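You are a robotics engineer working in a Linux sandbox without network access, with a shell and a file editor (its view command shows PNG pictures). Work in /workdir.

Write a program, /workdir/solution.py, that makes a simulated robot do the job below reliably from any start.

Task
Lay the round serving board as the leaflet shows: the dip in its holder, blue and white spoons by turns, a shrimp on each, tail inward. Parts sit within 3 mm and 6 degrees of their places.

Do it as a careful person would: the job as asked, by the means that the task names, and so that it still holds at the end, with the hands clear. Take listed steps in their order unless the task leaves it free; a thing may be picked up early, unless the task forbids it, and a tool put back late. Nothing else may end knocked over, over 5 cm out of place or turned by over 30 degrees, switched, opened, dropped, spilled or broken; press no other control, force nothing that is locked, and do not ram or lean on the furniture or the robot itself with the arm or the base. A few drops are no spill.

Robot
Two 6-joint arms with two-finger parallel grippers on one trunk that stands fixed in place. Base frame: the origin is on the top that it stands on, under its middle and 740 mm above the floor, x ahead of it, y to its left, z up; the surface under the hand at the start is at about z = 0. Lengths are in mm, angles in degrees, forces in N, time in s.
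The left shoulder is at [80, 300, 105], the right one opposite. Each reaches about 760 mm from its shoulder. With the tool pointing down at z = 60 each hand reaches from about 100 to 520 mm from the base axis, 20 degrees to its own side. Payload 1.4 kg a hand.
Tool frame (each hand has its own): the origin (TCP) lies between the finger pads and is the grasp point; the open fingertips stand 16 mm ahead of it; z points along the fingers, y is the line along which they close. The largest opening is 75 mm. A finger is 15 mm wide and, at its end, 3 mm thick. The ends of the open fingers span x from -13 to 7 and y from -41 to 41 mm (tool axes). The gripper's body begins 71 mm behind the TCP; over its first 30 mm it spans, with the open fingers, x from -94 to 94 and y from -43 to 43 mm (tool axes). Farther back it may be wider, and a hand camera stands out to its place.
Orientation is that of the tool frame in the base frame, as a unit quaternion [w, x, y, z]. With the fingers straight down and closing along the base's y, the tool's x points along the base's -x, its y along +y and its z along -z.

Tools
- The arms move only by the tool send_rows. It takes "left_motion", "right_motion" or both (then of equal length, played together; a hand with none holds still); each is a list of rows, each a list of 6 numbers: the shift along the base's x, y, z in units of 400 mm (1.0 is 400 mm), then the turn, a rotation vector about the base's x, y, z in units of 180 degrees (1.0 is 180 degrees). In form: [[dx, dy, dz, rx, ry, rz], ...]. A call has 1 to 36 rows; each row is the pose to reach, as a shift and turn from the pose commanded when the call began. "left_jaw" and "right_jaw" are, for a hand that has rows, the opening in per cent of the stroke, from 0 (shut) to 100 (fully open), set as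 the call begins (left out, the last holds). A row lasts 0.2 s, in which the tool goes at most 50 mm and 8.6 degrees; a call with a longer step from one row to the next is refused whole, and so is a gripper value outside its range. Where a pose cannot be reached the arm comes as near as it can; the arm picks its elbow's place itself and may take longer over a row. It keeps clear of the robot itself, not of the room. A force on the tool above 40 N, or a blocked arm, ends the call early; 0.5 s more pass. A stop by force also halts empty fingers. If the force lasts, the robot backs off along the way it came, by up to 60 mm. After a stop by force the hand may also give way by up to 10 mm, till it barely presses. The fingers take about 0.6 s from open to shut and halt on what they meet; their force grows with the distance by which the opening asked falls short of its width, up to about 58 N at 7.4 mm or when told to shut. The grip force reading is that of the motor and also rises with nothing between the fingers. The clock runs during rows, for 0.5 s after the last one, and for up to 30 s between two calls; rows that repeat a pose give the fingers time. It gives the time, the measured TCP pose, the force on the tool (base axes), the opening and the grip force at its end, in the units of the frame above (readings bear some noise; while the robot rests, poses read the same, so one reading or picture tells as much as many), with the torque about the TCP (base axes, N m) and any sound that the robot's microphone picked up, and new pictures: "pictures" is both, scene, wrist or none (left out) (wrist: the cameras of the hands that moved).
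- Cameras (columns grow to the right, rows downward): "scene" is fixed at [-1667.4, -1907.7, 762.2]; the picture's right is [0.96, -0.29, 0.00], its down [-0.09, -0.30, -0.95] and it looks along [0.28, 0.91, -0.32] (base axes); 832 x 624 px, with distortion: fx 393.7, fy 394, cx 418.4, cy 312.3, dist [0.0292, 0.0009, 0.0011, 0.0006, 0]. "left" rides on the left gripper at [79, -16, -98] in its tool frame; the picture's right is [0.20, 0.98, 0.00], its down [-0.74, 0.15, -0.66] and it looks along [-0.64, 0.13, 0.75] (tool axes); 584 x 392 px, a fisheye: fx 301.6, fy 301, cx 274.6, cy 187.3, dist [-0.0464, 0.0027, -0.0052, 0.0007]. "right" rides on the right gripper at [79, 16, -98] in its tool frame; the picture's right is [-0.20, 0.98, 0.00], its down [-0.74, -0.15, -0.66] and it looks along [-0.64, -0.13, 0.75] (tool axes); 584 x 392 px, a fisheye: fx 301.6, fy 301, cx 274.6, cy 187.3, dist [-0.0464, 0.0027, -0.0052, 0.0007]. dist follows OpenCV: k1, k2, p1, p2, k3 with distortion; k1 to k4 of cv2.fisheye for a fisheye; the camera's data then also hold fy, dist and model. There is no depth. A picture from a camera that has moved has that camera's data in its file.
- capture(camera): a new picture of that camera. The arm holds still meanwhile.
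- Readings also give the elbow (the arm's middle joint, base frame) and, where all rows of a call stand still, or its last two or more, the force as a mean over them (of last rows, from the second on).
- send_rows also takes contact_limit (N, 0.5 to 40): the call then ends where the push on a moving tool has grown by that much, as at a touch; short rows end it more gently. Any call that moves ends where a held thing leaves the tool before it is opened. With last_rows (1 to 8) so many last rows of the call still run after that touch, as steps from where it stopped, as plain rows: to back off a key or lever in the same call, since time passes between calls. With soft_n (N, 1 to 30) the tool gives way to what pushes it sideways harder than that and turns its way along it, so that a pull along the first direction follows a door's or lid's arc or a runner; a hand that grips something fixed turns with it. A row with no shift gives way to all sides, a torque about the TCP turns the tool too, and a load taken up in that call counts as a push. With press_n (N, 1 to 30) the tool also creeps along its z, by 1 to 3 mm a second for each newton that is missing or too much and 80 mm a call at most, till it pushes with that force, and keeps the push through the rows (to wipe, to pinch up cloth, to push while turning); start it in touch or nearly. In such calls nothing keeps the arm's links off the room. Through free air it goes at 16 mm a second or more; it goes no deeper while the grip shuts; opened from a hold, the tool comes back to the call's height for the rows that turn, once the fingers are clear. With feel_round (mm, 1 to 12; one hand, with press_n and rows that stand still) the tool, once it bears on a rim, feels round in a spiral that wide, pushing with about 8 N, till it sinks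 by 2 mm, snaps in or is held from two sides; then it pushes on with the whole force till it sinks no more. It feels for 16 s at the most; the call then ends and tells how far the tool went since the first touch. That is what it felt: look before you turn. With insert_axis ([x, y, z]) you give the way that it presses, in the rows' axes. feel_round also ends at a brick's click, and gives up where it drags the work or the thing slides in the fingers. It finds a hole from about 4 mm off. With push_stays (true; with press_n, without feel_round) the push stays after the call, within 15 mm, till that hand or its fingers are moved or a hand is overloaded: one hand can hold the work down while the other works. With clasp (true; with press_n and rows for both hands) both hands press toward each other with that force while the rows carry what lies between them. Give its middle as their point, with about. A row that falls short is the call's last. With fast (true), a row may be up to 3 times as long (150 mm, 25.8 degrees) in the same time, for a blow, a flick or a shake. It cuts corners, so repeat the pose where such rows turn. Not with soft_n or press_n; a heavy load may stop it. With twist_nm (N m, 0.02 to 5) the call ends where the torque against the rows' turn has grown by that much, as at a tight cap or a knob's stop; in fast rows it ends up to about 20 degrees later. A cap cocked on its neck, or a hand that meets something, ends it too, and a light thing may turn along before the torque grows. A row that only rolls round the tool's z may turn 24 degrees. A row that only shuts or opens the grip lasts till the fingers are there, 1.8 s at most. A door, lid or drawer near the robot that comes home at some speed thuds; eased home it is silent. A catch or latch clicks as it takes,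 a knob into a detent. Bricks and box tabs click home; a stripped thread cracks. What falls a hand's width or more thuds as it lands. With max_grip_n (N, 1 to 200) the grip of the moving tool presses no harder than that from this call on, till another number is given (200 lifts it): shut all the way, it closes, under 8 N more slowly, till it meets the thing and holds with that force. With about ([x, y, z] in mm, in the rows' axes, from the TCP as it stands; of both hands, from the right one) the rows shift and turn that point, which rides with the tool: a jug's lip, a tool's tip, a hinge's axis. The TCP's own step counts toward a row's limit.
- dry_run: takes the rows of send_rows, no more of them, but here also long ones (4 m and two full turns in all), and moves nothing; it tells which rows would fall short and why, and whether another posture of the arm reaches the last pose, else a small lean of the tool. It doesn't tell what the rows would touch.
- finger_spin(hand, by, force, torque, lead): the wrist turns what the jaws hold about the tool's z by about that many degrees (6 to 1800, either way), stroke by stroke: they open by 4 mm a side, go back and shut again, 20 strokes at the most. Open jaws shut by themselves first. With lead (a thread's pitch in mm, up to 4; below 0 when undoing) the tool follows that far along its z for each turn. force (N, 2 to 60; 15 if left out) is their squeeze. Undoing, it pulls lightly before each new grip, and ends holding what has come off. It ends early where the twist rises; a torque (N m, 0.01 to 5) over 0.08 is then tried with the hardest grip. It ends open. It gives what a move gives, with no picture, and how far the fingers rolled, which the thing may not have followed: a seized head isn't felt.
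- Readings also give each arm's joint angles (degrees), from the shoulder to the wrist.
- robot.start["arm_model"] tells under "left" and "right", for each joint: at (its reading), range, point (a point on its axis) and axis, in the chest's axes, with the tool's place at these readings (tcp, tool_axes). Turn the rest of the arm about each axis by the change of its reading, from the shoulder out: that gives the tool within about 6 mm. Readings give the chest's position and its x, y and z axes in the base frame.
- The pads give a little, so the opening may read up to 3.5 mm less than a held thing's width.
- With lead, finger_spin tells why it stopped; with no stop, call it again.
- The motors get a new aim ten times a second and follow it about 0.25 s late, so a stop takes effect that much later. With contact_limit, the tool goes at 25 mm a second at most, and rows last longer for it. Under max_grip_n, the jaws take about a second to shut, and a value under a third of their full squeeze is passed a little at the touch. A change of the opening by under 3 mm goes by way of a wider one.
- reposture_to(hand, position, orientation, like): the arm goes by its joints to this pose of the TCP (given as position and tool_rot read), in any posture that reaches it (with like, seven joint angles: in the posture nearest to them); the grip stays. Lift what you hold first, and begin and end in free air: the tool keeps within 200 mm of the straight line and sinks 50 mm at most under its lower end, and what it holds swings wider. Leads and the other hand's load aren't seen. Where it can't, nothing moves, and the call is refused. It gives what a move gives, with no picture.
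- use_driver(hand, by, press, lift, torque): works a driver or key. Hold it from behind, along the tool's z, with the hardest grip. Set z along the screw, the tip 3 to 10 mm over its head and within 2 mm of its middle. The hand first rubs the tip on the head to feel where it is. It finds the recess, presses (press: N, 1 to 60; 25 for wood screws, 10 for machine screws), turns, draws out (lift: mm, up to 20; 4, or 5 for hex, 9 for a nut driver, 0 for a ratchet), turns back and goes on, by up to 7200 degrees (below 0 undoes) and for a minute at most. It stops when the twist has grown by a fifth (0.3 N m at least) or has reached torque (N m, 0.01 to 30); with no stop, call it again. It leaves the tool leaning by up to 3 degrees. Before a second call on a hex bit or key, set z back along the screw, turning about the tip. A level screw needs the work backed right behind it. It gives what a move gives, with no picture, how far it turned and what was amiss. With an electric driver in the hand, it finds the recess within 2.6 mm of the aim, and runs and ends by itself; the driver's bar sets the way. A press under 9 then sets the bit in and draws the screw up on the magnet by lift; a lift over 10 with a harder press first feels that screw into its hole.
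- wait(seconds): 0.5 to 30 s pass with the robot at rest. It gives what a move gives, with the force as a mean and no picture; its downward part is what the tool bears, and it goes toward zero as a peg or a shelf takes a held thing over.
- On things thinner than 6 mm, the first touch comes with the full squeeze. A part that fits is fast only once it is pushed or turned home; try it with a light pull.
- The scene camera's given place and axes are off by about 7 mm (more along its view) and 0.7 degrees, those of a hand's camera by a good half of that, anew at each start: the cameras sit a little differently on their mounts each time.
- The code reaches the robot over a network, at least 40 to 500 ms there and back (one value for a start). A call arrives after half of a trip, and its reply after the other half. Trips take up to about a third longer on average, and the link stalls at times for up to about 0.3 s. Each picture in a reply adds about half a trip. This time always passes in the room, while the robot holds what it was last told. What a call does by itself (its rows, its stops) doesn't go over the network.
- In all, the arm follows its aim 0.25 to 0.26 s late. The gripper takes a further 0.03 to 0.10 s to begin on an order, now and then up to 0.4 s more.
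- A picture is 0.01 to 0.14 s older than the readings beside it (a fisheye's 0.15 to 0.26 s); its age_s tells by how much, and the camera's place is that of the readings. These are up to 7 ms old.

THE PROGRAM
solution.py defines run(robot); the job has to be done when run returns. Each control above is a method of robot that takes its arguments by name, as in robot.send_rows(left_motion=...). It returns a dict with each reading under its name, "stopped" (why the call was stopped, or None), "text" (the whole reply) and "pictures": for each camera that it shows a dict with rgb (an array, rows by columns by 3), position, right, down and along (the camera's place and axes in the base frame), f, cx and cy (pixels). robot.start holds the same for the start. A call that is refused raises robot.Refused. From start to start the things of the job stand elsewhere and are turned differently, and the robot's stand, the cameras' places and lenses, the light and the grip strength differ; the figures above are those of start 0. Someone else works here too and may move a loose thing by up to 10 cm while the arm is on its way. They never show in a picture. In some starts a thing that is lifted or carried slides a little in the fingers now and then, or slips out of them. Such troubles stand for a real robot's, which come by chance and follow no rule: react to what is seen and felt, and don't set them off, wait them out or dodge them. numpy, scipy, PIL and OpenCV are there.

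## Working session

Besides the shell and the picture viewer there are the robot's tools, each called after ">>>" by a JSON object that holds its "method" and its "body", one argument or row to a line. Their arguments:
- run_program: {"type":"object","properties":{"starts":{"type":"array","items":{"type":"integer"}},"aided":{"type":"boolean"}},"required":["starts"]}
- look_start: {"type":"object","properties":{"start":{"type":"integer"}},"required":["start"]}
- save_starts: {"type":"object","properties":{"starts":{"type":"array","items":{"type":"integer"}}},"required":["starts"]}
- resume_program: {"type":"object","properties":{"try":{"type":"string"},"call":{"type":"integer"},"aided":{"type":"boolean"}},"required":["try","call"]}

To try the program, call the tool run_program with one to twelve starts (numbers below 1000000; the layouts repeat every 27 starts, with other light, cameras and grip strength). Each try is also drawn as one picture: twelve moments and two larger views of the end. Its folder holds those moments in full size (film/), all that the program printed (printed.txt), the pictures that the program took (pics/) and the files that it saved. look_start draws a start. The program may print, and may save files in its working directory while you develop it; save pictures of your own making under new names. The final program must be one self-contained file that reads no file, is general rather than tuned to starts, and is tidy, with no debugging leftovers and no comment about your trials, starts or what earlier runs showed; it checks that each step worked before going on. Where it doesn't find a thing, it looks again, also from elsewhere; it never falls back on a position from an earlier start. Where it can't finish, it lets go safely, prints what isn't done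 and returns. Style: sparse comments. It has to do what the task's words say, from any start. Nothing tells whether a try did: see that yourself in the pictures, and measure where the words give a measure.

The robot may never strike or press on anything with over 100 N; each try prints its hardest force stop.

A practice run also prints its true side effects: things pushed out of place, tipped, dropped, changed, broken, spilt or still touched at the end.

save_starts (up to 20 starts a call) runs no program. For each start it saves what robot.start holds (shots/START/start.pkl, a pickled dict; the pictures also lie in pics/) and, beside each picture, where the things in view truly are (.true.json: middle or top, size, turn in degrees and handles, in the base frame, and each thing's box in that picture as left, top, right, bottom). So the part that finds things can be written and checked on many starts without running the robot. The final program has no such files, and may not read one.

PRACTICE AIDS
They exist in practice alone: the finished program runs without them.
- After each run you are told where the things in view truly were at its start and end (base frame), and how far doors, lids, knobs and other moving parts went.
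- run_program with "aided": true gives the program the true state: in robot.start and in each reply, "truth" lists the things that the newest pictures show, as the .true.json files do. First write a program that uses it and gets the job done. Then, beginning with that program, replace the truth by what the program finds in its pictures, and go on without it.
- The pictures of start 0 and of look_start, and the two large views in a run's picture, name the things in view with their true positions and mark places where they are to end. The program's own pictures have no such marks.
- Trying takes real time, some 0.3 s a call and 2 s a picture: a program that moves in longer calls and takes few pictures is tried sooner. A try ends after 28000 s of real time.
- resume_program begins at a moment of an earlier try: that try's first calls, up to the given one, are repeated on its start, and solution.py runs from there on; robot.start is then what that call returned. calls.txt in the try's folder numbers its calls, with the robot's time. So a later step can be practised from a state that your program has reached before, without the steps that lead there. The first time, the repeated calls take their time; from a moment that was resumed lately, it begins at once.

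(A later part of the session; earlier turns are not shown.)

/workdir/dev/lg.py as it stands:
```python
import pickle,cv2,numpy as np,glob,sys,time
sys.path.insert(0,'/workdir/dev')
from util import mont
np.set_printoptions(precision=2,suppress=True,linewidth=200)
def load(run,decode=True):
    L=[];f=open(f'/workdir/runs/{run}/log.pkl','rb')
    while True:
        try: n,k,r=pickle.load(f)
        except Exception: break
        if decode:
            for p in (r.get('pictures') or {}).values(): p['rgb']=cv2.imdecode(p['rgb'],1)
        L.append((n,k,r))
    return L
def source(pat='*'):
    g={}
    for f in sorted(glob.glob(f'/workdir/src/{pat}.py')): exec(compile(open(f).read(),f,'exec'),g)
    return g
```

```bash
cd /workdir; cat src/50_vision.py; cat dev/build.sh; cat dev/ed.py; cat dev/fk.sh; ls dev
```

```text
# Pictures

# Lower bounds, upper bounds and their softness, for log brightness, log red/green and
# log green/blue, all taken against the colour of the table.
COLOURS = {
    "table": ((-.9, -.08, -.1), (.35, .1, .12), (.2, .06, .06)),
    "black": ((-9, -.5, -.5), (-.25, .5, .5), (.2, .1, .1)),
    "wood": ((.12, .14, .2), (9, .48, .7), (.3, .1, .15)),
    "white": ((.2, -.12, -.15), (9, .2, .17), (.7, .1, .1)),
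    "shaded": ((-1, -.15, -.2), (9, .36, .36), (.2, .1, .1)),
    "china": ((.48, -.12, -.15), (9, .16, .15), (.8, .1, .1)),
    "blue": ((-9, -9, -9), (9, .1, -.22), (.2, .1, .3)),
    "copper": ((-9, .42, 0), (9, 9, 9), (.2, .66, .1)),
    "lip": ((-9, -9, -9), (9, .72, 9), (.2, .6, .1)),
    "crust": ((-9, .22, .48), (9, .62, 9), (.2, .1, .4)),
    "flesh": ((.4, .17, 0), (9, .6, .33), (.5, .1, .1)),
    "red": ((-.2, .56, 0), (9, 9, .85), (.2, .3, .1)),
}


def tones(rgb):
    r, g, b = np.moveaxis(np.log(rgb + .08), -1, 0)
    return np.stack([(r + g) / 2 - .08, r - g, g - b], -1)


def likeness(tone, bounds):
    inside = np.minimum(tone - bounds[..., 0, :], bounds[..., 1, :] - tone) / bounds[..., 2, :]
    return np.clip(inside.min(-1) + .5, 0, 1)


def sample(image, pixels):
    return cv2.remap(image, pixels.astype(np.float32), None, cv2.INTER_LINEAR)


class View:
    """A picture from an arm's camera. Its slack is what the joints were off when it was taken."""

    def __init__(self, arm, picture):
        self.arm, self.q, self.opening = arm, arm.q + arm.play, arm.opening
        self.rgb = cv2.GaussianBlur(picture["rgb"].astype(np.float32), (0, 0), .6)
        self.stated = np.r_[[picture[key] for key in ("f", "fy", "cx", "cy")], picture["dist"]]
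        self.slack = np.zeros(6)
        self.free = np.ones(self.rgb.shape[:2], np.float32)
        self.update()
        self.slope = np.stack([between(self.pose, arm.tool(self.q, cal) @ arm.camera_mount(cal))
                               for cal in arm.cal + .01 * np.eye(17, len(arm.cal))], 1) / .01

    def update(self):
        self.tool = self.arm.tool(self.q + self.slack)
        self.pose = self.tool @ self.arm.camera_mount()
        self.eye = self.pose[:3, 3]
        f, excess, *rest = self.arm.cal[17:]
        true = self.stated + np.r_[f, f + excess, rest, 0, 0, 0]
        self.focal, self.centre, self.lens = true[:2], true[2:4], np.r_[true[:3:-1], 1]

    def project(self, points):
        v = (points - self.eye) @ self.pose[:3, :3]
        across = np.hypot(v[..., 0], v[..., 1]) + 1e-9
        angle = np.minimum(np.arctan2(across, v[..., 2]), 1.6)
        scale = angle * np.polyval(self.lens, angle**2) / across
        return v[..., :2] * scale[..., None] * self.focal + self.centre

    def hit(self, pixels, height):
        """Where the rays through these pixels meet a level plane."""
        m = (pixels - self.centre) / self.focal
        angle = bent = norm(m, axis=-1, keepdims=True) + 1e-9
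        for _ in range(6):
            angle = bent / np.polyval(self.lens, np.minimum(angle, 1.6)**2)
        ray = np.concatenate([m * np.sin(angle) / bent, np.cos(angle)], -1) @ self.pose[:3, :3].T
        return self.eye + ray * (height - self.eye[2]) / np.minimum(ray[..., 2:], -.02)

    def paint(self, image, thing, value):
        for _, points in thing.shape:
            pixels = self.project(apply(thing.pose, points))
            cv2.fillConvexPoly(image, cv2.convexHull(np.round(pixels).astype(np.int32)), value)

    def mask(self, balls=()):
        """Marks what the lens's edge, the own hand and these balls hide."""
        free = np.zeros(self.rgb.shape[:2], np.uint8)
        cv2.circle(free, np.round(self.centre).astype(int), 300, 1, -1)
        body = [("black", corners([-60, 7], [y, y + 15], [-71, -95])) for y in range(-60, 60, 15)]
        self.paint(free, Thing("hand", self.tool, finger_shape(self.opening) + body), 0)
        for centres, radii in balls:
            ahead = unit(centres - self.eye) @ self.pose[:3, 2] > .3
            sizes = 1.15 * self.focal[0] * radii / norm(centres - self.eye, axis=1)
            for pixel, size in zip(self.project(centres[ahead]), sizes[ahead]):
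                cv2.circle(free, np.round(pixel).astype(int), int(size), 0, -1)
        self.free = cv2.erode(free, np.ones((5, 5)), borderValue=0).astype(np.float32)

    def hide(self, thing):
        self.paint(self.free, thing, 0)
        self.free = cv2.erode(self.free, np.ones((3, 3)))

    def shows(self, thing):
        way = thing.middle - self.eye
        if norm(way) > 520 or -way[2] < .4 * norm(way) and norm(way) > 190:
            return False
        return sample(self.free, self.project(apply(thing.pose, thing.points))[None]).mean() > .1

    def clearness(self, place, size):
        """About 1 for an open, steep view of the place's surroundings from 300 mm."""
        around = place * (1, 1, 0) + ring(size, size, 20) * np.linspace(0, 1, 4)[:, None, None]
        distance = max(norm(place - self.eye), 200)
        return sample(self.free, self.project(around)).mean()**3 * self.eye[2] * 300**2 / distance**3

    def sights(self, things, reach):
        """Sights of the things in view, of which the higher hide the lower."""
        sights, open_to = [], np.ones_like(self.free)
        for thing in sorted(filter(self.shows, things), key=lambda thing: -thing.middle[2]):
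            sights.append(Sight(self, thing, reach, self.free * cv2.erode(open_to, np.ones((3, 3)))))
            self.paint(open_to, thing, 0)
        return sights

    def colour_map(self, colour):
        tone = tones(self.rgb / self.arm.grey)
        return likeness(tone, np.float32(COLOURS[colour])) * self.free


def outline(view, thing, count=110):
    """Points on the outline and inner rims: pixels, outward normals, colour bounds, which are inner."""
    points = apply(thing.pose, thing.points)
    ahead = unit(points.mean(0) - view.eye)
    right = unit(np.cross(view.pose[:3, 1], ahead))
    plane = np.stack([right, np.cross(ahead, right)])
    flat = view.focal[0] * (points - view.eye) @ plane.T / ((points - view.eye) @ ahead)[:, None]
    hulls, begin = [], 0
    for _, piece in thing.shape:
        part = flat[begin:begin + len(piece)].astype(np.float32)
        hulls.append(begin + cv2.convexHull(part, returnPoints=False)[:, 0])
        begin += len(piece)
    sizes = [len(hull) for hull in hulls]
    a, b = np.concatenate(hulls), np.concatenate([np.roll(hull, -1) for hull in hulls])
    side = flat[b] - flat[a]
    out = unit(side[:, ::-1] * (1, -1))
    run = np.r_[0, np.cumsum(norm(side, axis=1) + 1e-9)]
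    count = min(count * min(len(hulls), 1.5), run[-1] / 2)
    at = np.interp(np.arange(.5, count - .1) * run[-1] / count, run, np.arange(len(run)))
    k, part = at.astype(int), at[:, None] % 1
    beyond = (flat[a[k]] + part * side[k] + .7 * out[k]) @ out.T - (out * flat[a]).sum(1)
    bare = np.maximum.reduceat(beyond, np.cumsum([0] + sizes[:-1]), axis=1).min(1) > 0
    k, part = k[bare], part[bare]
    points = points[a[k]] * (1 - part) + points[b[k]] * part
    along = side[k] @ plane
    bounds = np.repeat([COLOURS[colour] for colour, _ in thing.shape], sizes, 0)[k]
    outer = len(points)
    if thing.kind in RIMS:
        colour, rims = RIMS[thing.kind]
        points = np.vstack([points, apply(thing.pose, rims[:, :3])])
        along = np.vstack([along, rims[:, 3:] @ thing.pose[:3, :3].T])
        bounds = np.vstack([bounds, np.broadcast_to(COLOURS[colour], (len(rims), 3, 3))])
    pixels = view.project(points)
    normals = unit((view.project(points + .1 * unit(along)) - pixels)[:, ::-1] * (1, -1))
    keep = points[:, 2] > thing.hidden_below
    return points[keep], pixels[keep], normals[keep], bounds[keep], np.flatnonzero(keep) >= outer


class Sight:
    """The edges that a view shows within reach (pixels) of a thing's outline."""

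    def __init__(self, view, thing, reach, free):
        self.view, self.thing = view, thing
        points, pixels, normals, bounds, inner = outline(view, thing)
        self.share = self.quality = self.count = 0
        if not len(points):
            return
        steps = np.arange(-reach - 4, reach + 4.1, .5)
        strips = pixels[:, None] + normals[:, None] * steps[:, None]
        rgb = sample(view.rgb, strips) / view.arm.grey
        free = sample(free, strips) > .99
        tone = tones(rgb)
        like = gaussian_filter1d(likeness(tone, bounds[:, None]), 1.2, axis=1)
        fall = like[:, 3:-13] - like[:, 13:-3]
        if thing.shape[0][0] == "white" and norm(thing.middle - view.eye) < SHADE:
            # Under the hand, white may be darker than what lies behind it.
            within, beyond = (gaussian_filter1d(tone, 1.2, axis=1)[:, k:k - 16] for k in (4, 12))
            step = np.minimum(1.6 * norm(within - beyond, axis=2), .5)
            fall = np.maximum(fall, likeness(within, np.array(COLOURS["shaded"])) * step)
        fall *= free[:, 4:-12] & free[:, 12:-4]
        change = norm(gaussian_filter1d(rgb, 1.2, axis=1, order=1), axis=2)
        peak = (change[:, 8:-8] >= change[:, 7:-9]) & (change[:, 8:-8] > change[:, 9:-7])
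        score = np.where(peak & (fall > .22), fall * np.sqrt(change[:, 8:-8]), 0)
        j = score.argmax(1) + 8
        before, top, after = (change[np.arange(len(j)), j + d] for d in (-1, 0, 1))
        offset = steps[j] + .25 * (before - after) / np.minimum(before - 2 * top + after, -1e-9)
        middle = len(steps) // 2
        seen = free[:, middle - 4:middle + 5].all(1)
        found = seen & (score.max(1) > 0)
        pixels_per_mm = view.focal[0] / norm(points - view.eye, axis=1)
        noise = np.hypot(.3, ROUGHNESS.get(thing.kind, .25) * pixels_per_mm)
        telling = ~inner | (thing.kind == "board")
        self.share, self.count = seen[telling].sum() / max(telling.sum(), 1), found.sum()
        self.quality = (found & (abs(offset) < 1 + 1.5 * noise))[telling].sum() / max(seen[telling].sum(), 12)
        wall = ((view.project(points - (0, 0, 2.5)) - pixels) * normals).sum(1) * inner * (thing.kind != "holder")
        noise = norm([noise, np.maximum(wall, 0), .1 / (top + .01)], axis=0)
        self.points = apply(inv(thing.pose), points[found])
        self.normals, self.noise = normals[found], np.hypot(noise[found], (reach - 2) / 3)
        self.edges = (pixels + normals * offset[:, None])[found]

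    def equations(self, origin):
        """Weighted misses, and their slopes for a nudge about the origin and for the calibration."""
        view, points = self.view, apply(self.thing.pose, self.points)
        probes = view.project(points + .01 * np.eye(4, 3, -1)[:, None])
        miss = ((probes - self.edges) * self.normals).sum(-1)
        push, miss = (miss[1:] - miss[0]).T / .01, miss[0]
        by_thing, by_eye = (np.c_[push, np.radians(np.cross(points - o, push))] for o in (origin, view.eye))
        ray = (probes[0] - view.centre) / view.focal
        wider = (ray * self.normals).sum(1)
        by_lens = np.c_[wider, ray[:, 1] * self.normals[:, 1], self.normals, wider * (ray**2).sum(1) * view.focal[0]]
        independent = min(1, (100 if self.thing.kind == "board" else 25) / self.count)
        weight = np.sqrt(independent / (self.noise**2 + .5 * miss**2))
        rows = weight[:, None] * np.c_[miss, by_thing, -by_eye @ view.slope, by_lens]
        if self.thing.kind in PARTS:
            # Light and blur swell or shrink an outline as a whole; that says little of distance.
            swell = SWELL * weight
            rows -= np.outer(unit(swell), unit(swell) @ rows) * (1 - 1 / np.hypot(1, norm(swell)))
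        return rows[:, 0], rows[:, 1:7], rows[:, 7:]


SWELL, SHADE = .6, 190
ROUGHNESS = {"board": .05, "shrimp": .6}
SLACK = np.array([.12, .08, .08, .12, .12, .12])
RIGID = np.full(6, 1e-3)


def spread(thing, across, height, tilt, yaw):
    """How far a thing's pose may be off: along, across and up, and turned about these."""
    return np.array([across, across, height, tilt, tilt, .01 if thing.kind in ROUND else yaw])


def lying(thing):
    return spread(thing, 30, 2 if thing.kind == "shrimp" else .05, .05, 30)


def adjust(views, spreads, reaches=(6, 3, 2), arms=(), slack=SLACK):
    """Fits things ({thing: spread of its pose}), views and the arms' calibration to the edges."""
    sigma = {**spreads, **{view: slack for view in views}, **{arm: CAL_SPREAD for arm in arms}}
    ends = np.cumsum([len(s) for s in sigma.values()])
    index = {key: np.arange(end - len(sigma[key]), end) for key, end in zip(sigma, ends)}
    prior = np.concatenate(list(sigma.values()))**-2.0
    x = np.concatenate([np.zeros(6 * len(spreads))] + [view.slack for view in views]
                       + [arm.cal - CAL_MEAN for arm in arms])
    guess = {thing: thing.pose for thing in spreads}
    axes = {thing: np.kron(np.eye(2), turn(2, yaw_of(thing.pose))[:3, :3]) for thing in spreads}
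    carrier = {rider: thing for thing in spreads for rider in thing.riders} | {thing: thing for thing in spreads}
    for reach in reaches:
        sights = [sight for view in views for sight in view.sights(carrier, reach)]
        for _ in range(2):
            normal, pull = np.diag(prior), prior * x
            for sight in sights:
                if sight.count < 10 or reach < 3 and sight.quality < .3:
                    continue
                view, thing = sight.view, carrier[sight.thing]
                miss, by_thing, by_cal = sight.equations(thing.pose[:3, 3])
                at = np.r_[index[thing], index[view], index.get(view.arm, [])].astype(int)
                slope = np.c_[by_thing @ axes[thing], by_cal[:, :6], by_cal][:, :len(at)]
                normal[np.ix_(at, at)] += slope.T @ slope
                pull[at] += slope.T @ miss
            x = x - np.linalg.solve(normal, pull)
            for thing in spreads:
                thing.move(nudge(guess[thing], axes[thing] @ x[index[thing]]))
            for arm in arms:
                arm.cal = CAL_MEAN + x[index[arm]]
            for view in views:
                view.slack = x[index[view]]
                view.update()
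    return sights


def track(views, thing, home, spread, reaches=(8, 4, 2)):
    """Fits a resting thing to views from one descent, and puts it where the newest sees it."""
    view = views[-1]
    thing.move(home)
    sights = adjust(views[:-1][:2] + [view], {thing: spread}, reaches)
    thing.move(view.arm.tool(view.q) @ inv(view.tool) @ thing.pose)
    return [sight for sight in sights if sight.view is view]


def align(view, thing, evidence, reach, step=2):
    """Slides the thing, level, to where its outline best parts its colours from others."""
    _, pixels, normals, bounds, inner = outline(view, thing, 40)
    if thing.kind in PARTS:
        pixels, normals, bounds = pixels[~inner], normals[~inner], bounds[~inner]
    grid = np.arange(-reach, reach + 1, step)
    moves = corners(grid, grid, [0])[:, None, :2]
    score = np.zeros(len(moves))
    for colour, image in evidence.items():
        own = (bounds == COLOURS[colour]).all((1, 2))
        if own.any():
            within, beyond = (sample(image, moves + pixels[own] + d * normals[own]) for d in (-3, 3))
            score += (within * (sample(view.free, moves + pixels[own] + 3 * normals[own]) - beyond)).sum(1)
    middle = thing.middle
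    spot = view.hit(view.project(middle) + moves[score.argmax(), 0], middle[2])
    thing.pose = shift(*(spot - middle)) @ thing.pose
    return score.max() / max(len(pixels), 1)


def evidence_for(view, kind):
    return {colour: cv2.GaussianBlur(view.colour_map(colour), (0, 0), 1.2)
            for colour in {colour for colour, _ in SHAPES[kind]}}


CELL = 4.0


def cells(x0, x1, y0, y1):
    return np.stack(np.meshgrid(np.arange(x0, x1, CELL), np.arange(y0, y1, CELL), [0.0], indexing="ij"), -1)[:, :, 0]


TABLE = cells(-160, 720, -1020, 1020)


def top_view(views, area, colour, height):
    """How much the views show this colour over the cells: on average, and at the most."""
    total, weights, most = np.zeros((3,) + area.shape[:2])
    for view in views:
        way = area + (0, 0, height) - view.eye
        near = (norm(way, axis=2) < 560) & (-way[..., 2] > .33 * norm(way, axis=2))
        pixels = np.full(area.shape[:2] + (2,), -9.0)
        pixels[near] = view.project(view.eye + way[near])
        near &= sample(view.free, pixels) > .99
        like = likeness(tones(sample(view.rgb, pixels)[near] / view.arm.grey), np.array(COLOURS[colour]))
        weight = -way[near, 2] * (300 / norm(way[near], axis=1))**3 / 300
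        total[near] += weight * like
        weights[near] += weight
        most[near] = np.maximum(most[near], like)
    return total / (weights + .02), most


# The colour by which a thing is first noticed, the height where it shows and half its width.
PATCHES = {
    "board": ("wood", 23, 120), "holder": ("copper", 22, 28), "dip": ("red", 36, 18),
    "blue spoon": ("blue", 16, 24), "white spoon": ("china", 16, 24), "shrimp": ("crust", 16, 16),
}


def patches(views, area, kind):
    """Places where the thing's colour stands out, the clearest first."""
    colour, height, size = PATCHES[kind]
    mean, _ = top_view(views, area, colour, height)
    inner, outer = (cv2.GaussianBlur(mean, (0, 0), f * size / CELL) for f in (.5, 1.3))
    contrast = inner - outer
    peaks = (contrast >= cv2.dilate(contrast, np.ones((9, 9)))) & (contrast > .08)
    return area[peaks][np.argsort(-contrast[peaks])]


def agreement(sights, *things):
    """How well the outlines of these things were found, over all views that show them."""
    sights = [sight for sight in sights if sight.thing in things]
    weights = [s.share**2 * (250 / norm(s.view.eye - s.thing.middle))**2 for s in sights]
    return np.dot(weights, [s.quality for s in sights]) / (sum(weights) + .05)


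def try_out(views, thing, spread, reaches=(6, 3, 2)):
    """Fits one thing, leaving the views as they are. Returns its agreement."""
    return agreement(adjust([copy.copy(view) for view in views], {thing: spread}, reaches), thing, *thing.riders)


def recognise(views, kind, place):
    """The best fit of a part of this kind near the place, and its agreement."""
    views = sorted(views, key=lambda view: -view.clearness(place, 2 * PATCHES[kind][2]))[:6]
    evidence = evidence_for(views[0], kind)
    trials = [Thing(kind, shift(*place) @ shift(z=REST_HEIGHT.get(kind, 0)) @ turn(2, heading))
              for heading in ([0] if kind in ROUND else range(0, 360, 15))]
    reach = 2 * int(2600 / max(norm(place - views[0].eye), 150))
    scores = np.array([align(views[0], trial, evidence, reach) for trial in trials])
    scores[(scores < np.roll(scores, 1)) | (scores < np.roll(scores, -1))] = 0
    trials = [trials[k] for k in np.argsort(-scores)[:3] if scores[k] > max(.1, .6 * scores.max())]
    best, most = None, 0
    # On the table a part is taken to lie flat, unless it fits much better leaning.
    for rise, trial in itertools.product((-6, 6) if place[2] else (None, 0, 12), trials):
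        if rise is not None and most > .75:
            break
        thing = copy.copy(trial)
        ray = views[0].eye - thing.middle
        thing.pose = shift(*ray / ray[2] * (rise or 0)) @ thing.pose
        align(views[0], thing, evidence, 6, 1)
        try_out(views[:1], thing, lying(thing), (8, 4))
        if rise is None:
            score = try_out(views, thing, lying(thing))
        else:
            score = try_out(views, thing, spread(thing, 30, 10, 12, 30), (12, 8, 5, 3, 2)) - .1
        if score > most:
            best, most = thing, score
    return best, most


def board_in(view, guesses):
    """The board's pose as this view alone shows it, or None."""
    evidence = evidence_for(view, "board")
    board = max((Thing("board", pose) for pose in guesses), key=lambda b: align(view, b, evidence, 48, 3))
    sights = adjust([view], {board: np.array([30, 30, 30, 4, 4, 10])}, (8, 5, 3, 2), slack=RIGID)
    return board.pose if sights and sights[0].quality > .7 and sights[0].share > .35 else None


def find_leaflets(bare, views):
    """Leaflets, from their long, straight front edges on the table."""
    white = cv2.GaussianBlur(top_view(views, TABLE, "white", 0)[0], (0, 0), .8)
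    before, behind = np.roll(white, 1, 0), np.roll(white, -1, 0)
    edge = np.sqrt(np.clip((behind - np.maximum(before, .25)) / .25, 0, 1.3)) * (np.roll(bare, 3, 0) > .5)
    window, headings, scores = cells(-80, 81, -260, 261), np.arange(-12, 13), []
    for heading in headings:
        x, y, _ = np.moveaxis(window @ turn(2, heading)[:3, :3], -1, 0)
        line = np.maximum(1 - abs(x) / CELL, 0) * CELL / 420
        scores.append(cv2.filter2D(edge - bare * (edge < .4), -1, line * (abs(y) < 210))
                      - cv2.filter2D(edge, -1, line * (abs(y) > 210)))
    best, leaflets = np.max(scores, 0) * (abs(TABLE[..., 0] - 480) < 200), []
    while best.max() > .25:
        at = np.unravel_index(best.argmax(), best.shape)
        leaflets.append(Thing("leaflet", shift(*TABLE[at]) @ turn(2, headings[np.argmax(scores, 0)[at]])))
        leaflets[-1].score = best.max()
        best[norm((TABLE - TABLE[at]) * (1.5, 1, 1), axis=2) < 420] = 0
    return leaflets
cd /workdir && cat src/[1-8]0*.py dev/notes.py dev/rec.py > solution.py && python -m py_compile solution.py && rm -rf __pycache__
import glob
def path(p): return glob.glob(f'/workdir/src/{p}*.py')[0] if isinstance(p,int) else p
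def sub(p,a,b):
    p=path(p);s=open(p).read();assert s.count(a)==1,(p,a,s.count(a));open(p,'w').write(s.replace(a,b))
def span(p,a,b,new):
    p=path(p);s=open(p).read();assert s.count(a)==1,(p,a,s.count(a));i=s.index(a);j=s.index(b,i) if b else len(s);open(p,'w').write(s[:i]+new+s[j:])
cd /workdir/dev; export OMP_NUM_THREADS=1 OPENBLAS_NUM_THREADS=1
(python fake.py $(seq 0 2 26) > /tmp/f0.txt 2>&1 &  python fake.py $(seq 1 2 26) > /tmp/f1.txt 2>&1; wait); cat /tmp/f0.txt /tmp/f1.txt | sort -n | uniq | cut -c1-200
b1.py
b2.pkl
b2.py
b3.pkl
b3.py
b4.py
b5.py
b6.py
b7.py
b8.py
base.py
build.sh
c1.py
c2.py
c3.py
close.pkl
col.pkl
d1.py
d2.py
d3.py
e1.py
e2.py
e3.py
e4.py
ed.py
ev.py
ex1.py
ex10.py
ex11.py
ex2.py
ex3.py
ex4.py
ex5.py
ex6.py
ex7.py
ex8.py
ex9.py
f1.py
f2.py
fake.py
fk.sh
g1.py
g2.py
g3.py
g_012_start39.pkl
g_012_start40.pkl
g_012_start46.pkl
g_012_start53.pkl
g_014_start3.pkl
g_014_start6.pkl
g_015_start0.pkl
g_015_start10.pkl
g_015_start31.pkl
g_015_start38.pkl
h1.py
h2.py
h3.py
h4.py
j1.py
j10.py
j2.py
j3.py
j4.py
j5.py
j6.py
j7.py
j8.py
j9.py
k1.py
k2.py
kin.py
l1.py
l2.py
l3.py
layouts.py
leaf.py
leaf2.py
lg.py
m1.py
mont.py
notes.py
nt.sh
p1.py
pv.py
r1.py
rec.py
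s1.py
s2.py
s3.py
s39.pkl
s4.py
s40.pkl
s46.pkl
s5.py
s53.pkl
s6.py
s7.py
s8.py
st.py
sv.py
sy.pkl
t1.py
tr.py
util.py
v1.py
v2.py
v3.py
v4.py
v5.py
```

```bash
cd /workdir; cat dev/notes.py dev/rec.py; cat dev/fake.py; cat dev/ev.py; cat dev/nt.sh
```

```text
np.set_printoptions(precision=1, suppress=True, linewidth=200)
_KIND={'board':'board','blue tasting':'blue spoon','white tasting':'white spoon','shrimp':'shrimp','holder':'holder','dip cup':'dip'}
_NF=None
def say(*a):
    global _NF
    _NF=_NF or open('notes.txt','w')
    print('[%d %.0fs]'%(_R.n,_R.last.get('time_s',0)),*[round(float(x),2) if isinstance(x,(float,np.floating)) else x for x in a],file=_NF,flush=True)
def versus(t,T=None):
    T=[x for x in (T or _R.last.get('truth') or []) if any(k in x['name'] and v==t.kind for k,v in _KIND.items())]
    if not T: return ''
    x=min(T,key=lambda x:norm(np.array(x['centre'])-t.middle))
    return 'est-true %s yaw %.1f tilt %.1f/%s z %s'%((t.middle-x['centre'])@turn(2,yaw_of(t.pose))[:3,:3],0 if t.kind in ROUND else wrap(yaw_of(t.pose)-x['yaw'],60 if t.kind=='board' else 360),tilt_of(t.pose),x['tilt'],x['foot_top_z'])
def relative(t,b):
    T=_R.last.get('truth') or [];B=[x for x in _R.seen if 'board' in x['name']][-1]
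    T=[x for x in T if any(k in x['name'] and v==t.kind for k,v in _KIND.items())]
    if not T: return ''
    dy=wrap(yaw_of(b.pose)-B['yaw'],60);m=apply(level(b.pose,0)@inv(b.pose),[t.pose[:3,3]+t.pose[:3,:3]@_OFF[t.kind]])[0]-b.pose[:3,3]*(1,1,0)+np.array(B['centre'])*(1,1,0)
    x=min(T,key=lambda x:norm(x['centre']-m))
    return '| err %s yaw %.1f true tilt %s z %s'%(m-x['centre'],0 if t.kind in ROUND else wrap(yaw_of(t.pose)-x['yaw']-dy),x['tilt'],x['foot_top_z'])
_OFF={'holder':(0,0,14),'dip':(0,0,20.5),'blue spoon':(25.5,0,17),'white spoon':(25.5,0,17),'shrimp':(-13.5,0,.5)}
def note(what,*a):
    if what=='survey':
        s,views=a;say('survey',len(views),'views',[(l.pose[:2,3],round(float(l.score),2)) for l in s.leaflets])
        for arm in s.arms: say(arm.side,arm.cal)
        for t in [s.board]+s.parts: say('  ',t.kind,t.pose[:3,3],yaw_of(t.pose),versus(t,_R.seen))
        _pk.dump([(x.cal,x.mount,x.grey) for x in s.arms],open('cal.pkl','wb'))
    elif what=='step':
        with open('steps.pkl','ab') as f: _pk.dump((_R.n,)+a,f)
    else: say(what,*[versus(x) if isinstance(x,Thing) else relative(*x) if isinstance(x,tuple) else x for x in a])


import pickle as _pk, time as _tm
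class _Rec:
    def __init__(s, robot):
        s._r = robot; s.start = robot.start; s.Refused = robot.Refused; s.t0 = _tm.time(); s.n = s.np = 0
        s.seen = []; s.last = robot.start; s.f = open('log.pkl', 'wb'); s.put('start', {}, robot.start)
    def put(s, name, kw, r):
        r = dict(r); s.seen += r.get('truth') or []
        if r.get('pictures'):
            s.np += len(r['pictures'])
            r['pictures'] = {c: {**p, 'rgb': cv2.imencode('.png', p['rgb'], [cv2.IMWRITE_PNG_COMPRESSION, 1])[1]} for c, p in r['pictures'].items()}
        _pk.dump((name, kw, r), s.f); s.f.flush()
    def __getattr__(s, name):
        def call(**kw):
            r = getattr(s._r, name)(**kw); s.n += 1; s.last = r; s.put(name, kw, r); return r
        return call
_run = run
def run(robot):
    global _R
    _R = _Rec(robot)
    try: _run(_R)
    finally: print('real %.0f s, cpu %.0f s, %d pics' % (_tm.time() - _R.t0, _tm.process_time(), _R.np))
from lg import *
G=source('[1-8]0*');globals().update(G)
import os,json,v2,traceback
v2.Thing=Thing
class Fake:
    class Refused(Exception): pass
    def __init__(s,start):
        s.start=start;s.q={};s.m={};s.w={'left':75,'right':75};s.t=0;s.n=0
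    def send_rows(s,pictures='none',**k):
        r={'text':'','stopped':None,'pictures':s.start['pictures']};s.n+=1
        for side,sg in(('left',1),('right',-1)):
            if side+'_motion' not in k: continue
            P=last=links(s.q[side])[3]
            for x in k[side+'_motion']:
                T=nudge(P,np.array(x)*np.repeat([400,180],3));d=between(last,T);last=T
                assert norm(d[:3])<50 and norm(d[3:])<8.6,d
                m=s.m.get(side,s.q[side]);A=joints_for(T)-m;f=FRICTION+np.eye(6)[1]*.6*np.sin(np.radians(max(m[1],-20)));s.m[side]=m+A-np.clip(A,-f,f)*.9
            s.t+=.5+.2*len(k[side+'_motion'])
            q=s.q[side]=joints_for(T);assert joint_room(q)>-3,q;q=s.m[side]
            if side+'_jaw' in k: s.w[side]=k[side+'_jaw']*.75 or WIDTH[s.job.kind]+8*s.job.askew
            r[side+'_joint angles']=[-sg*q[0],q[1],0,q[2]+90,q[3],sg*q[4]+90,-sg*q[5]];r[side+'_position']=T[:3,3]+[60,300*sg,105];r[side+'_gripper_width']=s.w[side]
        return r
def layout(s):
    T=json.load(open(glob.glob(f'/workdir/shots/{s}/pics/*left*.true.json')[0]))['things']
    if s<12: T=T+[t for n,k,r in load('011_start%d'%(27+s),False) for t in r['truth']]
    o=v2.truth_things(T);B=[t for t in o if t.kind=='board'][0];o.remove(B)
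    lf=[t for t in T if 'leaf' in t['name'] and abs(t['centre'][1]-B.pose[1,3])<150]
    L=Thing('leaflet',shift(*lf[0]['centre'][:2])@turn(2,lf[0]['yaw']+90)@shift(-90) if lf else shift(510,B.pose[1,3]-30*(s==26)))
    bare=np.ones(TABLE.shape[:2]);bare[TABLE[...,0]<40]=0
    d=cKDTree(np.vstack([apply(t.pose,skin(t.kind)) for t in o+[B,L]])[:,:2]).query(TABLE[...,:2],distance_upper_bound=10)[0];bare[d<8]=0
    for t in T:
        if 'tray' in t['name']:
            p=apply(inv(shift(*t['centre'])@turn(2,t['yaw'])),TABLE.reshape(-1,3)).reshape(TABLE.shape);bare[(abs(p[...,:2])<np.array(t['size'][:2])/2).all(-1)]=0
    return o,B,L,bare
class V:
    def __init__(s,arm): s.tool=arm.tool()
    def sights(s,*a): return []
    free=None
    def hide(s,*a): pass
    def clearness(s,*a): return 1
    def update(s): pass
G['adjust']=lambda *a,**k:[];G['track']=lambda v,t,h,*a:t.move(h) or [];G['agreement']=lambda *a:1
class J(Job):
    def survey(s): s.parts,s.board,L,s.bare=layout(s.no);s.leaflets=[L]
    def search(s,*a): pass
    def vacant(s,k): return Job.vacant(s,k) if any(p.seat is None for p in s.of(k)) else []
    def look(s,arm): drive({arm:[arm.aim]});return V(arm)
    def fetch(s,part,arm,grip,opening):
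        s.kind=part.kind;s.askew=part.kind not in ROUND and abs(wrap(yaw_of(grip),180))>10;Job.fetch(s,part,arm,grip,opening)
if __name__=='__main__':
  for no in [int(x) for x in sys.argv[1:]]:
    r=Fake(pickle.load(open(f'/workdir/shots/{no}/start.pkl','rb')));j=r.job=J(r);j.no=no;out=[]
    for a in j.arms: a.q=a.aim=r.q[a.side]=parked(a)
    def note(w,*a):
        if os.environ.get('V') and w in('  miss',' deliver'): print(w,*a)
        if w=='TROUBLE': out.append('!!'+a[0][-18:])
        if w==' deliver': out.append(j.load.kind[0]+j.arm.side[0].upper()+(str(a[0]) if a[0] is not None else str(a[1][:2].round())))
    G['note']=note;t=time.time()
    try: j.work();j.finish()
    except Trouble: pass
    except Exception: traceback.print_exc(limit=-2)
    print(no,*out,'robot %.0f s, cpu %.0f'%(r.t,time.time()-t),flush=True)
"""end state against the places: ev.py RUN... (aided logs) or ev.py - (compact text on stdin)"""
import sys,re,numpy as np
def wrap(a,p=360): return (a+p/2)%p-p/2
def grade(name,T):
    B=[t for t in T if t[0]=='B'][0];c=np.array(B[1:3]);out=[];worst=[0,0];seats={}
    for k,x,y,z,yaw,*tilt in T:
        p=np.array([x,y])-c
        if k=='B' or np.hypot(*p)>140: continue
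        if k in 'hd': d=np.hypot(*p);a=0;dz=z-{'h':31,'d':49}[k];s=0
        else:
            s=round((np.degrees(np.arctan2(p[1],p[0]))-B[4])/60)%6;h=np.radians(B[4]+60*s);r=84.5 if k=='s' else 123.5
            d=np.hypot(*(p-r*np.array([np.cos(h),np.sin(h)])));a=wrap(yaw-B[4]-60*s);dz=z-(41 if k=='s' else 34)
        a=np.hypot(a,tilt[0] if tilt else 0);d=np.hypot(d,dz);seats.setdefault(k,[]).append(s)
        worst=[max(worst[0],d),max(worst[1],a)];out.append('%s%d:%.1f/%.0f'%(k,s,d,a))
    alt=len({(s+(k=='w'))%2 for k in 'bw' for s in seats.get(k,[])})==1
    print(name,'n=%d'%len(out),'alt' if alt else 'NOT-ALT','worst %.1f mm %.0f deg'%tuple(worst),'|',*sorted(out))
if sys.argv[1]=='-':
    for l in sys.stdin:
        if ':' in l:
            n,r=l.split(':');grade(n,[(e.split()[0],*map(float,e.split()[1:])) for e in r.split(';')])
else:
    from lg import load
    K={'board':'B','blue tasting':'b','white tasting':'w','shrimp':'s','holder':'h','dip cup':'d'}
    for run in sys.argv[1:]:
        run=run.rstrip('/').split('/')[-1];L=[r for n,k,r in load(run,False) if r.get('pictures')][-4:];T=[]
        for r in L[::-1]:
            for t in r.get('truth') or []:
                k=next((v for w,v in K.items() if w in t['name']),None)
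                if k and not any(e[0]==k and np.hypot(e[1]-t['centre'][0],e[2]-t['centre'][1])<10 for e in T): T.append((k,*t['centre'],t['yaw'],t['tilt']))
        grade(run,T)
awk -v a=$2 -v b=$3 '{n=substr($1,2)+0; if(n>=a&&n<=b)print}' /workdir/runs/$1/notes.txt | sed 's/  */ /g; s/\[ /[/g; s/ \]/]/g; s/ [0-9]*s\]/]/; s/-0\. /0 /g; s/ 0\. / 0 /g' | cut -c1-${4:-200}
```

```bash
cd /workdir; grep -n "TROUBLE\|^.\{0,12\}plan\|survey" runs/021_start18/notes.txt | cut -c1-170 | head -50; ls runs/021_start18 runs/021_start18/film | head -40; tail -30 runs/021_start18/printed.txt
```

```text
1:[46 110s] survey 38 views [(array([496., 268.]), 1.08)]
19:[46 110s] plan holder [521.8 553.4  -0. ] seat 0 [2.8 inf]
56:[88 222s] plan dip [428.3  78.9  -0. ] seat 0 [1.  4.3]
98:[130 292s] plan blue spoon [258.8 475.6   0. ] seat 1 [1.8 inf]
122:[154 328s] plan blue spoon [360.4 460.8  -0. ] seat 5 [1.9 inf]
144:[176 364s] plan blue spoon [159.5 518.6  -0. ] seat 3 [inf inf]
159:[195 399s] plan blue spoon [ 91.8 474.7   0. ] seat 3 [2.3 inf]
174:[209 441s] TROUBLE Astray('the blue spoon has slid in the fingers')
181:[219 464s] plan blue spoon [152.2  80.4   0. ] seat 3 [2.6 inf]
249:[270 532s] TROUBLE Trouble('the blue spoon does not go into its place')
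256:[280 550s] plan blue spoon [123.9 105.1   0. ] seat 3 [5.3 inf]
271:[299 578s] plan blue spoon [124.7 105.5   0. ] seat 3 [5.3 inf]
337:[348 643s] TROUBLE Trouble('the blue spoon does not go into its place')
395:[388 695s] TROUBLE Trouble('the blue spoon does not go into its place')
402:[398 712s] plan blue spoon [123.1 104.2   0. ] seat 3 [11.2  inf]
468:[447 776s] TROUBLE Trouble('the blue spoon does not go into its place')
475:[457 794s] plan blue spoon [123.7 104.    0. ] seat 3 [14.1  inf]
541:[506 859s] TROUBLE Trouble('the blue spoon does not go into its place')
599:[546 910s] TROUBLE Trouble('the blue spoon does not go into its place')
606:[556 927s] plan blue spoon [123.7 104.7   0. ] seat 3 [20. inf]
672:[605 992s] TROUBLE Trouble('the blue spoon does not go into its place')
679:[615 1010s] plan blue spoon [123.8 105.    0. ] seat 3 [22.9  inf]
694:[634 1038s] plan blue spoon [123.2 104.3   0. ] seat 3 [22.9  inf]
709:[653 1066s] plan blue spoon [122.5 105.5   0. ] seat 3 [22.9  inf]
724:[672 1095s] plan blue spoon [123.4 103.5   0. ] seat 3 [22.9  inf]
741:[693 1125s] plan blue spoon [123.5 105.1   0. ] seat 3 [22.9  inf]
756:[712 1153s] plan blue spoon [125.2 106.1   0. ] seat 3 [22.9  inf]
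771:[731 1181s] plan blue spoon [124.5 105.9   0. ] seat 3 [22.9  inf]
786:[745 1203s] TROUBLE Astray('the blue spoon has slid in the fingers')
793:[755 1222s] plan blue spoon [123.9 103.3   0. ] seat 3 [22.9  inf]
810:[776 1252s] plan blue spoon [123.5 103.3   0. ] seat 3 [22.9  inf]
876:[825 1317s] TROUBLE Trouble('the blue spoon does not go into its place')
883:[835 1335s] plan blue spoon [124.9 105.4   0. ] seat 3 [25.9  inf]
898:[854 1362s] plan blue spoon [125.  105.9   0. ] seat 3 [25.9  inf]
913:[873 1391s] plan blue spoon [124.9 104.1   0. ] seat 3 [25.9  inf]
930:[894 1421s] plan blue spoon [123.2 104.    0. ] seat 3 [25.9  inf]
945:[913 1450s] plan blue spoon [123.7 104.6   0. ] seat 3 [25.9  inf]
960:[932 1476s] plan blue spoon [123.4 105.3   0. ] seat 3 [25.9  inf]
975:[951 1505s] plan blue spoon [125.1 103.8   0. ] seat 3 [25.9  inf]
990:[970 1533s] plan blue spoon [123.7 105.1   0. ] seat 3 [25.9  inf]
1005:[989 1561s] plan blue spoon [123.1 104.7   0. ] seat 3 [25.9  inf]
1035:[1022 1610s] TROUBLE Astray('the blue spoon has slid in the fingers')
1155:[1140 1779s] TROUBLE Trouble('the blue spoon does not go into its place')
1228:[1199 1861s] TROUBLE Trouble('the blue spoon does not go into its place')
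1301:[1258 1945s] TROUBLE Trouble('the blue spoon does not go into its place')
1374:[1317 2027s] TROUBLE Trouble('the blue spoon does not go into its place')
1447:[1376 2110s] TROUBLE Trouble('the blue spoon does not go into its place')
runs/021_start18:
cal.pkl
calls.txt
film
film.png
log.pkl
notes.txt
pics
printed.txt
solution.py

runs/021_start18/film:
00_0s.png
01_56s.png
02_110s.png
03_226s.png
04_353s.png
05_538s.png
06_738s.png
07_959s.png
08_1181s.png
09_1453s.png
10_1791s.png
11_2129s.png
Not done: 1 x blue spoon not in place.
Not done: 3 x white spoon not in place.
Not done: 6 x shrimp not in place.
real 2351 s, cpu 203 s, 636 pics
```

```bash
cd /workdir; sed -n 1,18p runs/021_start18/notes.txt | cut -c1-160; sh dev/nt.sh 021_start18 225 262 150 | grep -v gauge | head -40; python - <<'E'
from PIL import Image
im=Image.open('/workdir/runs/021_start18/film.png');print(im.size)
E
```

```text
[46 110s] survey 38 views [(array([496., 268.]), 1.08)]
[46 110s] left [ 0.3  0.2  0.2  0.9 -0.5  0.8 -0.   0.1 -0.1 -0.   0.1  0.1 -2.6 -1.  -3.3  0.2 -0.9 -0.4 -0.3  1.1 -0.3 -0. ]
[46 110s] right [ 0.1  0.4 -0.1  2.3 -1.1 -0.7  0.1 -0.   0.1 -0.1  0.2  0.1  2.5  1.  -4.  -0.2 -0.8 -0.3 -0.3  0.8 -0.1 -0. ]
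[46 110s]    board [259.7 270.4   0. ] 2.23 est-true [-6.3 -0.4 -1.1] yaw 0.2 tilt 0.2/0 z [0.0, 23.0]
[46 110s]    holder [521.8 553.4  -0. ] -0.0 est-true [-6.1  0.4  0.3] yaw 0.0 tilt 0.1/0 z [0.0, 28.0]
[46 110s]    dip [428.3  78.9  -0. ] -0.0 est-true [-5.7 -0.1  0.2] yaw 0.0 tilt 0.0/0 z [0.0, 41.0]
[46 110s]    blue spoon [159.5 518.6  -0. ] 90.75 est-true [ 1.5  6.9 -0. ] yaw -0.3 tilt 0.1/0 z [0.0, 34.0]
[46 110s]    blue spoon [258.8 475.6   0. ] 68.16 est-true [-1.   6.8  0. ] yaw 0.2 tilt 0.1/0 z [0.0, 34.0]
[46 110s]    blue spoon [360.4 460.8  -0. ] 92.88 est-true [ 2.   6.8 -0. ] yaw -0.1 tilt 0.0/0 z [0.0, 34.0]
[46 110s]    white spoon [236.4 624.8   0. ] 75.85 est-true [ 1.   7.7 -0. ] yaw -0.1 tilt 0.1/0 z [0.0, 34.0]
[46 110s]    white spoon [403.2 687.2   0. ] -104.14 est-true [-0.6 -6.4 -0. ] yaw -0.1 tilt 0.0/0 z [0.0, 34.0]
[46 110s]    white spoon [ 14.3 655.8  -0. ] -1.67 est-true [-8.9  0.8 -0. ] yaw -0.7 tilt 0.0/0 z [0.0, 34.0]
[46 110s]    shrimp [294.   92.9  13.5] -5.04 est-true [-6.5 -1.5  0.5] yaw -0.0 tilt 0.1/0 z [0.0, 29.0]
[46 110s]    shrimp [ 381.9 -194.9   17.5] -71.72 est-true [-1.1 -6.4  0.5] yaw 0.3 tilt 0.0/0 z [4.0, 33.0]
[46 110s]    shrimp [ 284.8 -108.2   16.7] 45.39 est-true [-6.   3.5 -0.4] yaw -0.6 tilt 0.0/0 z [4.0, 33.0]
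[46 110s]    shrimp [ 437.6 -179.3   17.7] -77.4 est-true [-0.3 -6.4  0.6] yaw 0.6 tilt 0.0/0 z [4.0, 33.0]
[46 110s]    shrimp [ 85.2 -91.4  12.6] 90.56 est-true [-0.9  6.7 -0.5] yaw 0.6 tilt 0.0/0 z [0.0, 29.0]
[46 110s]    shrimp [ 403.  -106.5   17.1] -169.2 est-true [ 5.7 -0.1  0. ] yaw -0.2 tilt 0.0/0 z [4.0, 33.0]
[225] locate 3 0.95 [0.1 -0.5 -0.3 -0.1 0 -0.] est-true [2.8 4.7 -1.9] yaw 0.2 tilt 0.0/0 z [0.0, 34.0]
[225] miss 0 [0.9 -1.9 -1.6 -0.4 0 0.2]
[227] locate 4 0.96 [-0.1 0.2 -0.3 0 0. -0.1] est-true [3. 4.6 -2.2] yaw 0.2 tilt 0.1/0 z [0.0, 34.0]
[227] miss 0 [0.3 -0.9 -1.1 -0.2 0.1 0.1]
[229] closed 42.8 0.94 [-0.6 -0.4 -1.1 0.3 -0.4 0.8] est-true [2.9 4.2 -2.] yaw 0.9 tilt 0.5/0 z [0.0, 34.0]
[231] deliver 3 [161.8 266.3 17.] [-9.7 -7.6 45.7 67.1 -2.4 -11.3]
[233] board 0.86 0.92 [] [-0.9 -0.1 0.2 0.1 0.1 -0.] | err [0.6 0.6 -2.5] yaw 0.9 true tilt 0 z [77.0, 112.0]
[235] board 0.72 0.7 [] [-1.3 -0.2 0 0.1 0.2 -0.1] | err [1.1 0.4 -2.9] yaw 0.1 true tilt 4 z [27.0, 69.0]
[235] miss [-5.1 3. -8.9 0.3 -5. -0.1]
[237] board 0.71 0.74 [] [-1.3 0 -0.1 0.1 0.3 -0.2] | err [1. 0.5 -3.1] yaw 0.1 true tilt 4 z [27.0, 69.0]
[237] miss [-5.2 3. -8.7 0.3 -4.8 -0.1]
[239] board 0.72 0.77 [] [-1.1 0.3 -0.1 0.2 0.2 -0.2] | err [0.8 1. -3.] yaw 0.3 true tilt 5 z [26.0, 69.0]
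[239] miss [-5. 2.4 -7.9 0 -4.8 -0.3]
[241] board 0.72 0.78 [] [-1. 1.1 0 0.3 0.2 -0.2] | err [0.6 1. -3.6] yaw 0.3 true tilt 5 z [25.0, 69.0]
[241] miss [-4.8 2.4 -7.3 -0.1 -4.7 -0.3]
[243] board 0.71 0.79 [] [-1.1 0.8 0 0.3 0.2 -0.3] | err [0.5 1.2 -3.5] yaw 0.3 true tilt 5 z [24.0, 69.0]
[243] miss [-4.8 2.4 -6.6 0 -4.2 -0.3]
[245] board 0.71 0.78 [] [-1.3 1.1 -0.1 0.4 0.3 -0.3] | err [0.3 1.3 -4.6] yaw 0.3 true tilt 6 z [23.0, 69.0]
[245] miss [-4.8 2.4 -5.8 0.1 -3.5 -0.2]
[247] board 0.69 0.8 [] [-1.2 1.1 0.1 0.4 0.2 -0.3] | err [0.7 1.2 -4.3] yaw 0.2 true tilt 6 z [24.0, 69.0]
[247] miss [-5.5 2.5 -6.4 0.2 -2.9 -0.2]
[249] board 0.7 0.8 [] [-1. 1.3 0.1 0.4 0.2 -0.2] | err [0.6 1. -2.9] yaw 0.4 true tilt 6 z [23.0, 69.0]
[249] miss [-4.2 2.4 -6.4 0.1 -6.3 -0.4]
[251] board 0.69 0.8 [] [-1.2 1.3 0.1 0.4 0.2 -0.3] | err [0.5 1.4 -3.5] yaw -0.7 true tilt 6 z [23.0, 69.0]
[251] miss [-4.3 2.2 -6. 0.2 -5.7 -0.3]
[253] board 0.7 0.8 [] [-1.5 1. -0.1 0.4 0.3 -0.4] | err [0.8 1.8 -4.1] yaw -0.6 true tilt 5 z [24.0, 69.0]
[253] miss [-5. 2.2 -6.9 0.4 -4.5 -0.4]
[255] board 0.7 0.78 [] [-1.3 1. 0 0.4 0.2 -0.3] | err [0.8 1.6 -4.2] yaw -0.7 true tilt 5 z [24.0, 69.0]
[255] miss [-5. 2.2 -6.8 0.5 -4.5 -0.3]
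[257] board 0.71 0.81 [] [-1.4 1. 0 0.4 0.3 -0.3] | err [0.8 1.7 -3.6] yaw -0.7 true tilt 5 z [24.0, 69.0]
[257] miss [-5.3 2.2 -6.8 0.6 -3.6 -0.3]
[259] board 0.71 0.81 [] [-1.4 1.1 0 0.4 0.3 -0.3] | err [0.8 1.7 -3.6] yaw -0.8 true tilt 5 z [24.0, 69.0]
[259] miss [-5.4 2.2 -6.8 0.7 -3.6 -0.2]
[261] board 0.71 0.79 [] [-1.3 1. 0 0.3 0.2 -0.3] | err [0.8 0.6 -3.8] yaw -0.8 true tilt 5 z [24.0, 69.0]
[261] miss [-5.3 2.2 -6.6 0.7 -3.5 -0.2]
(1280, 1000)
```

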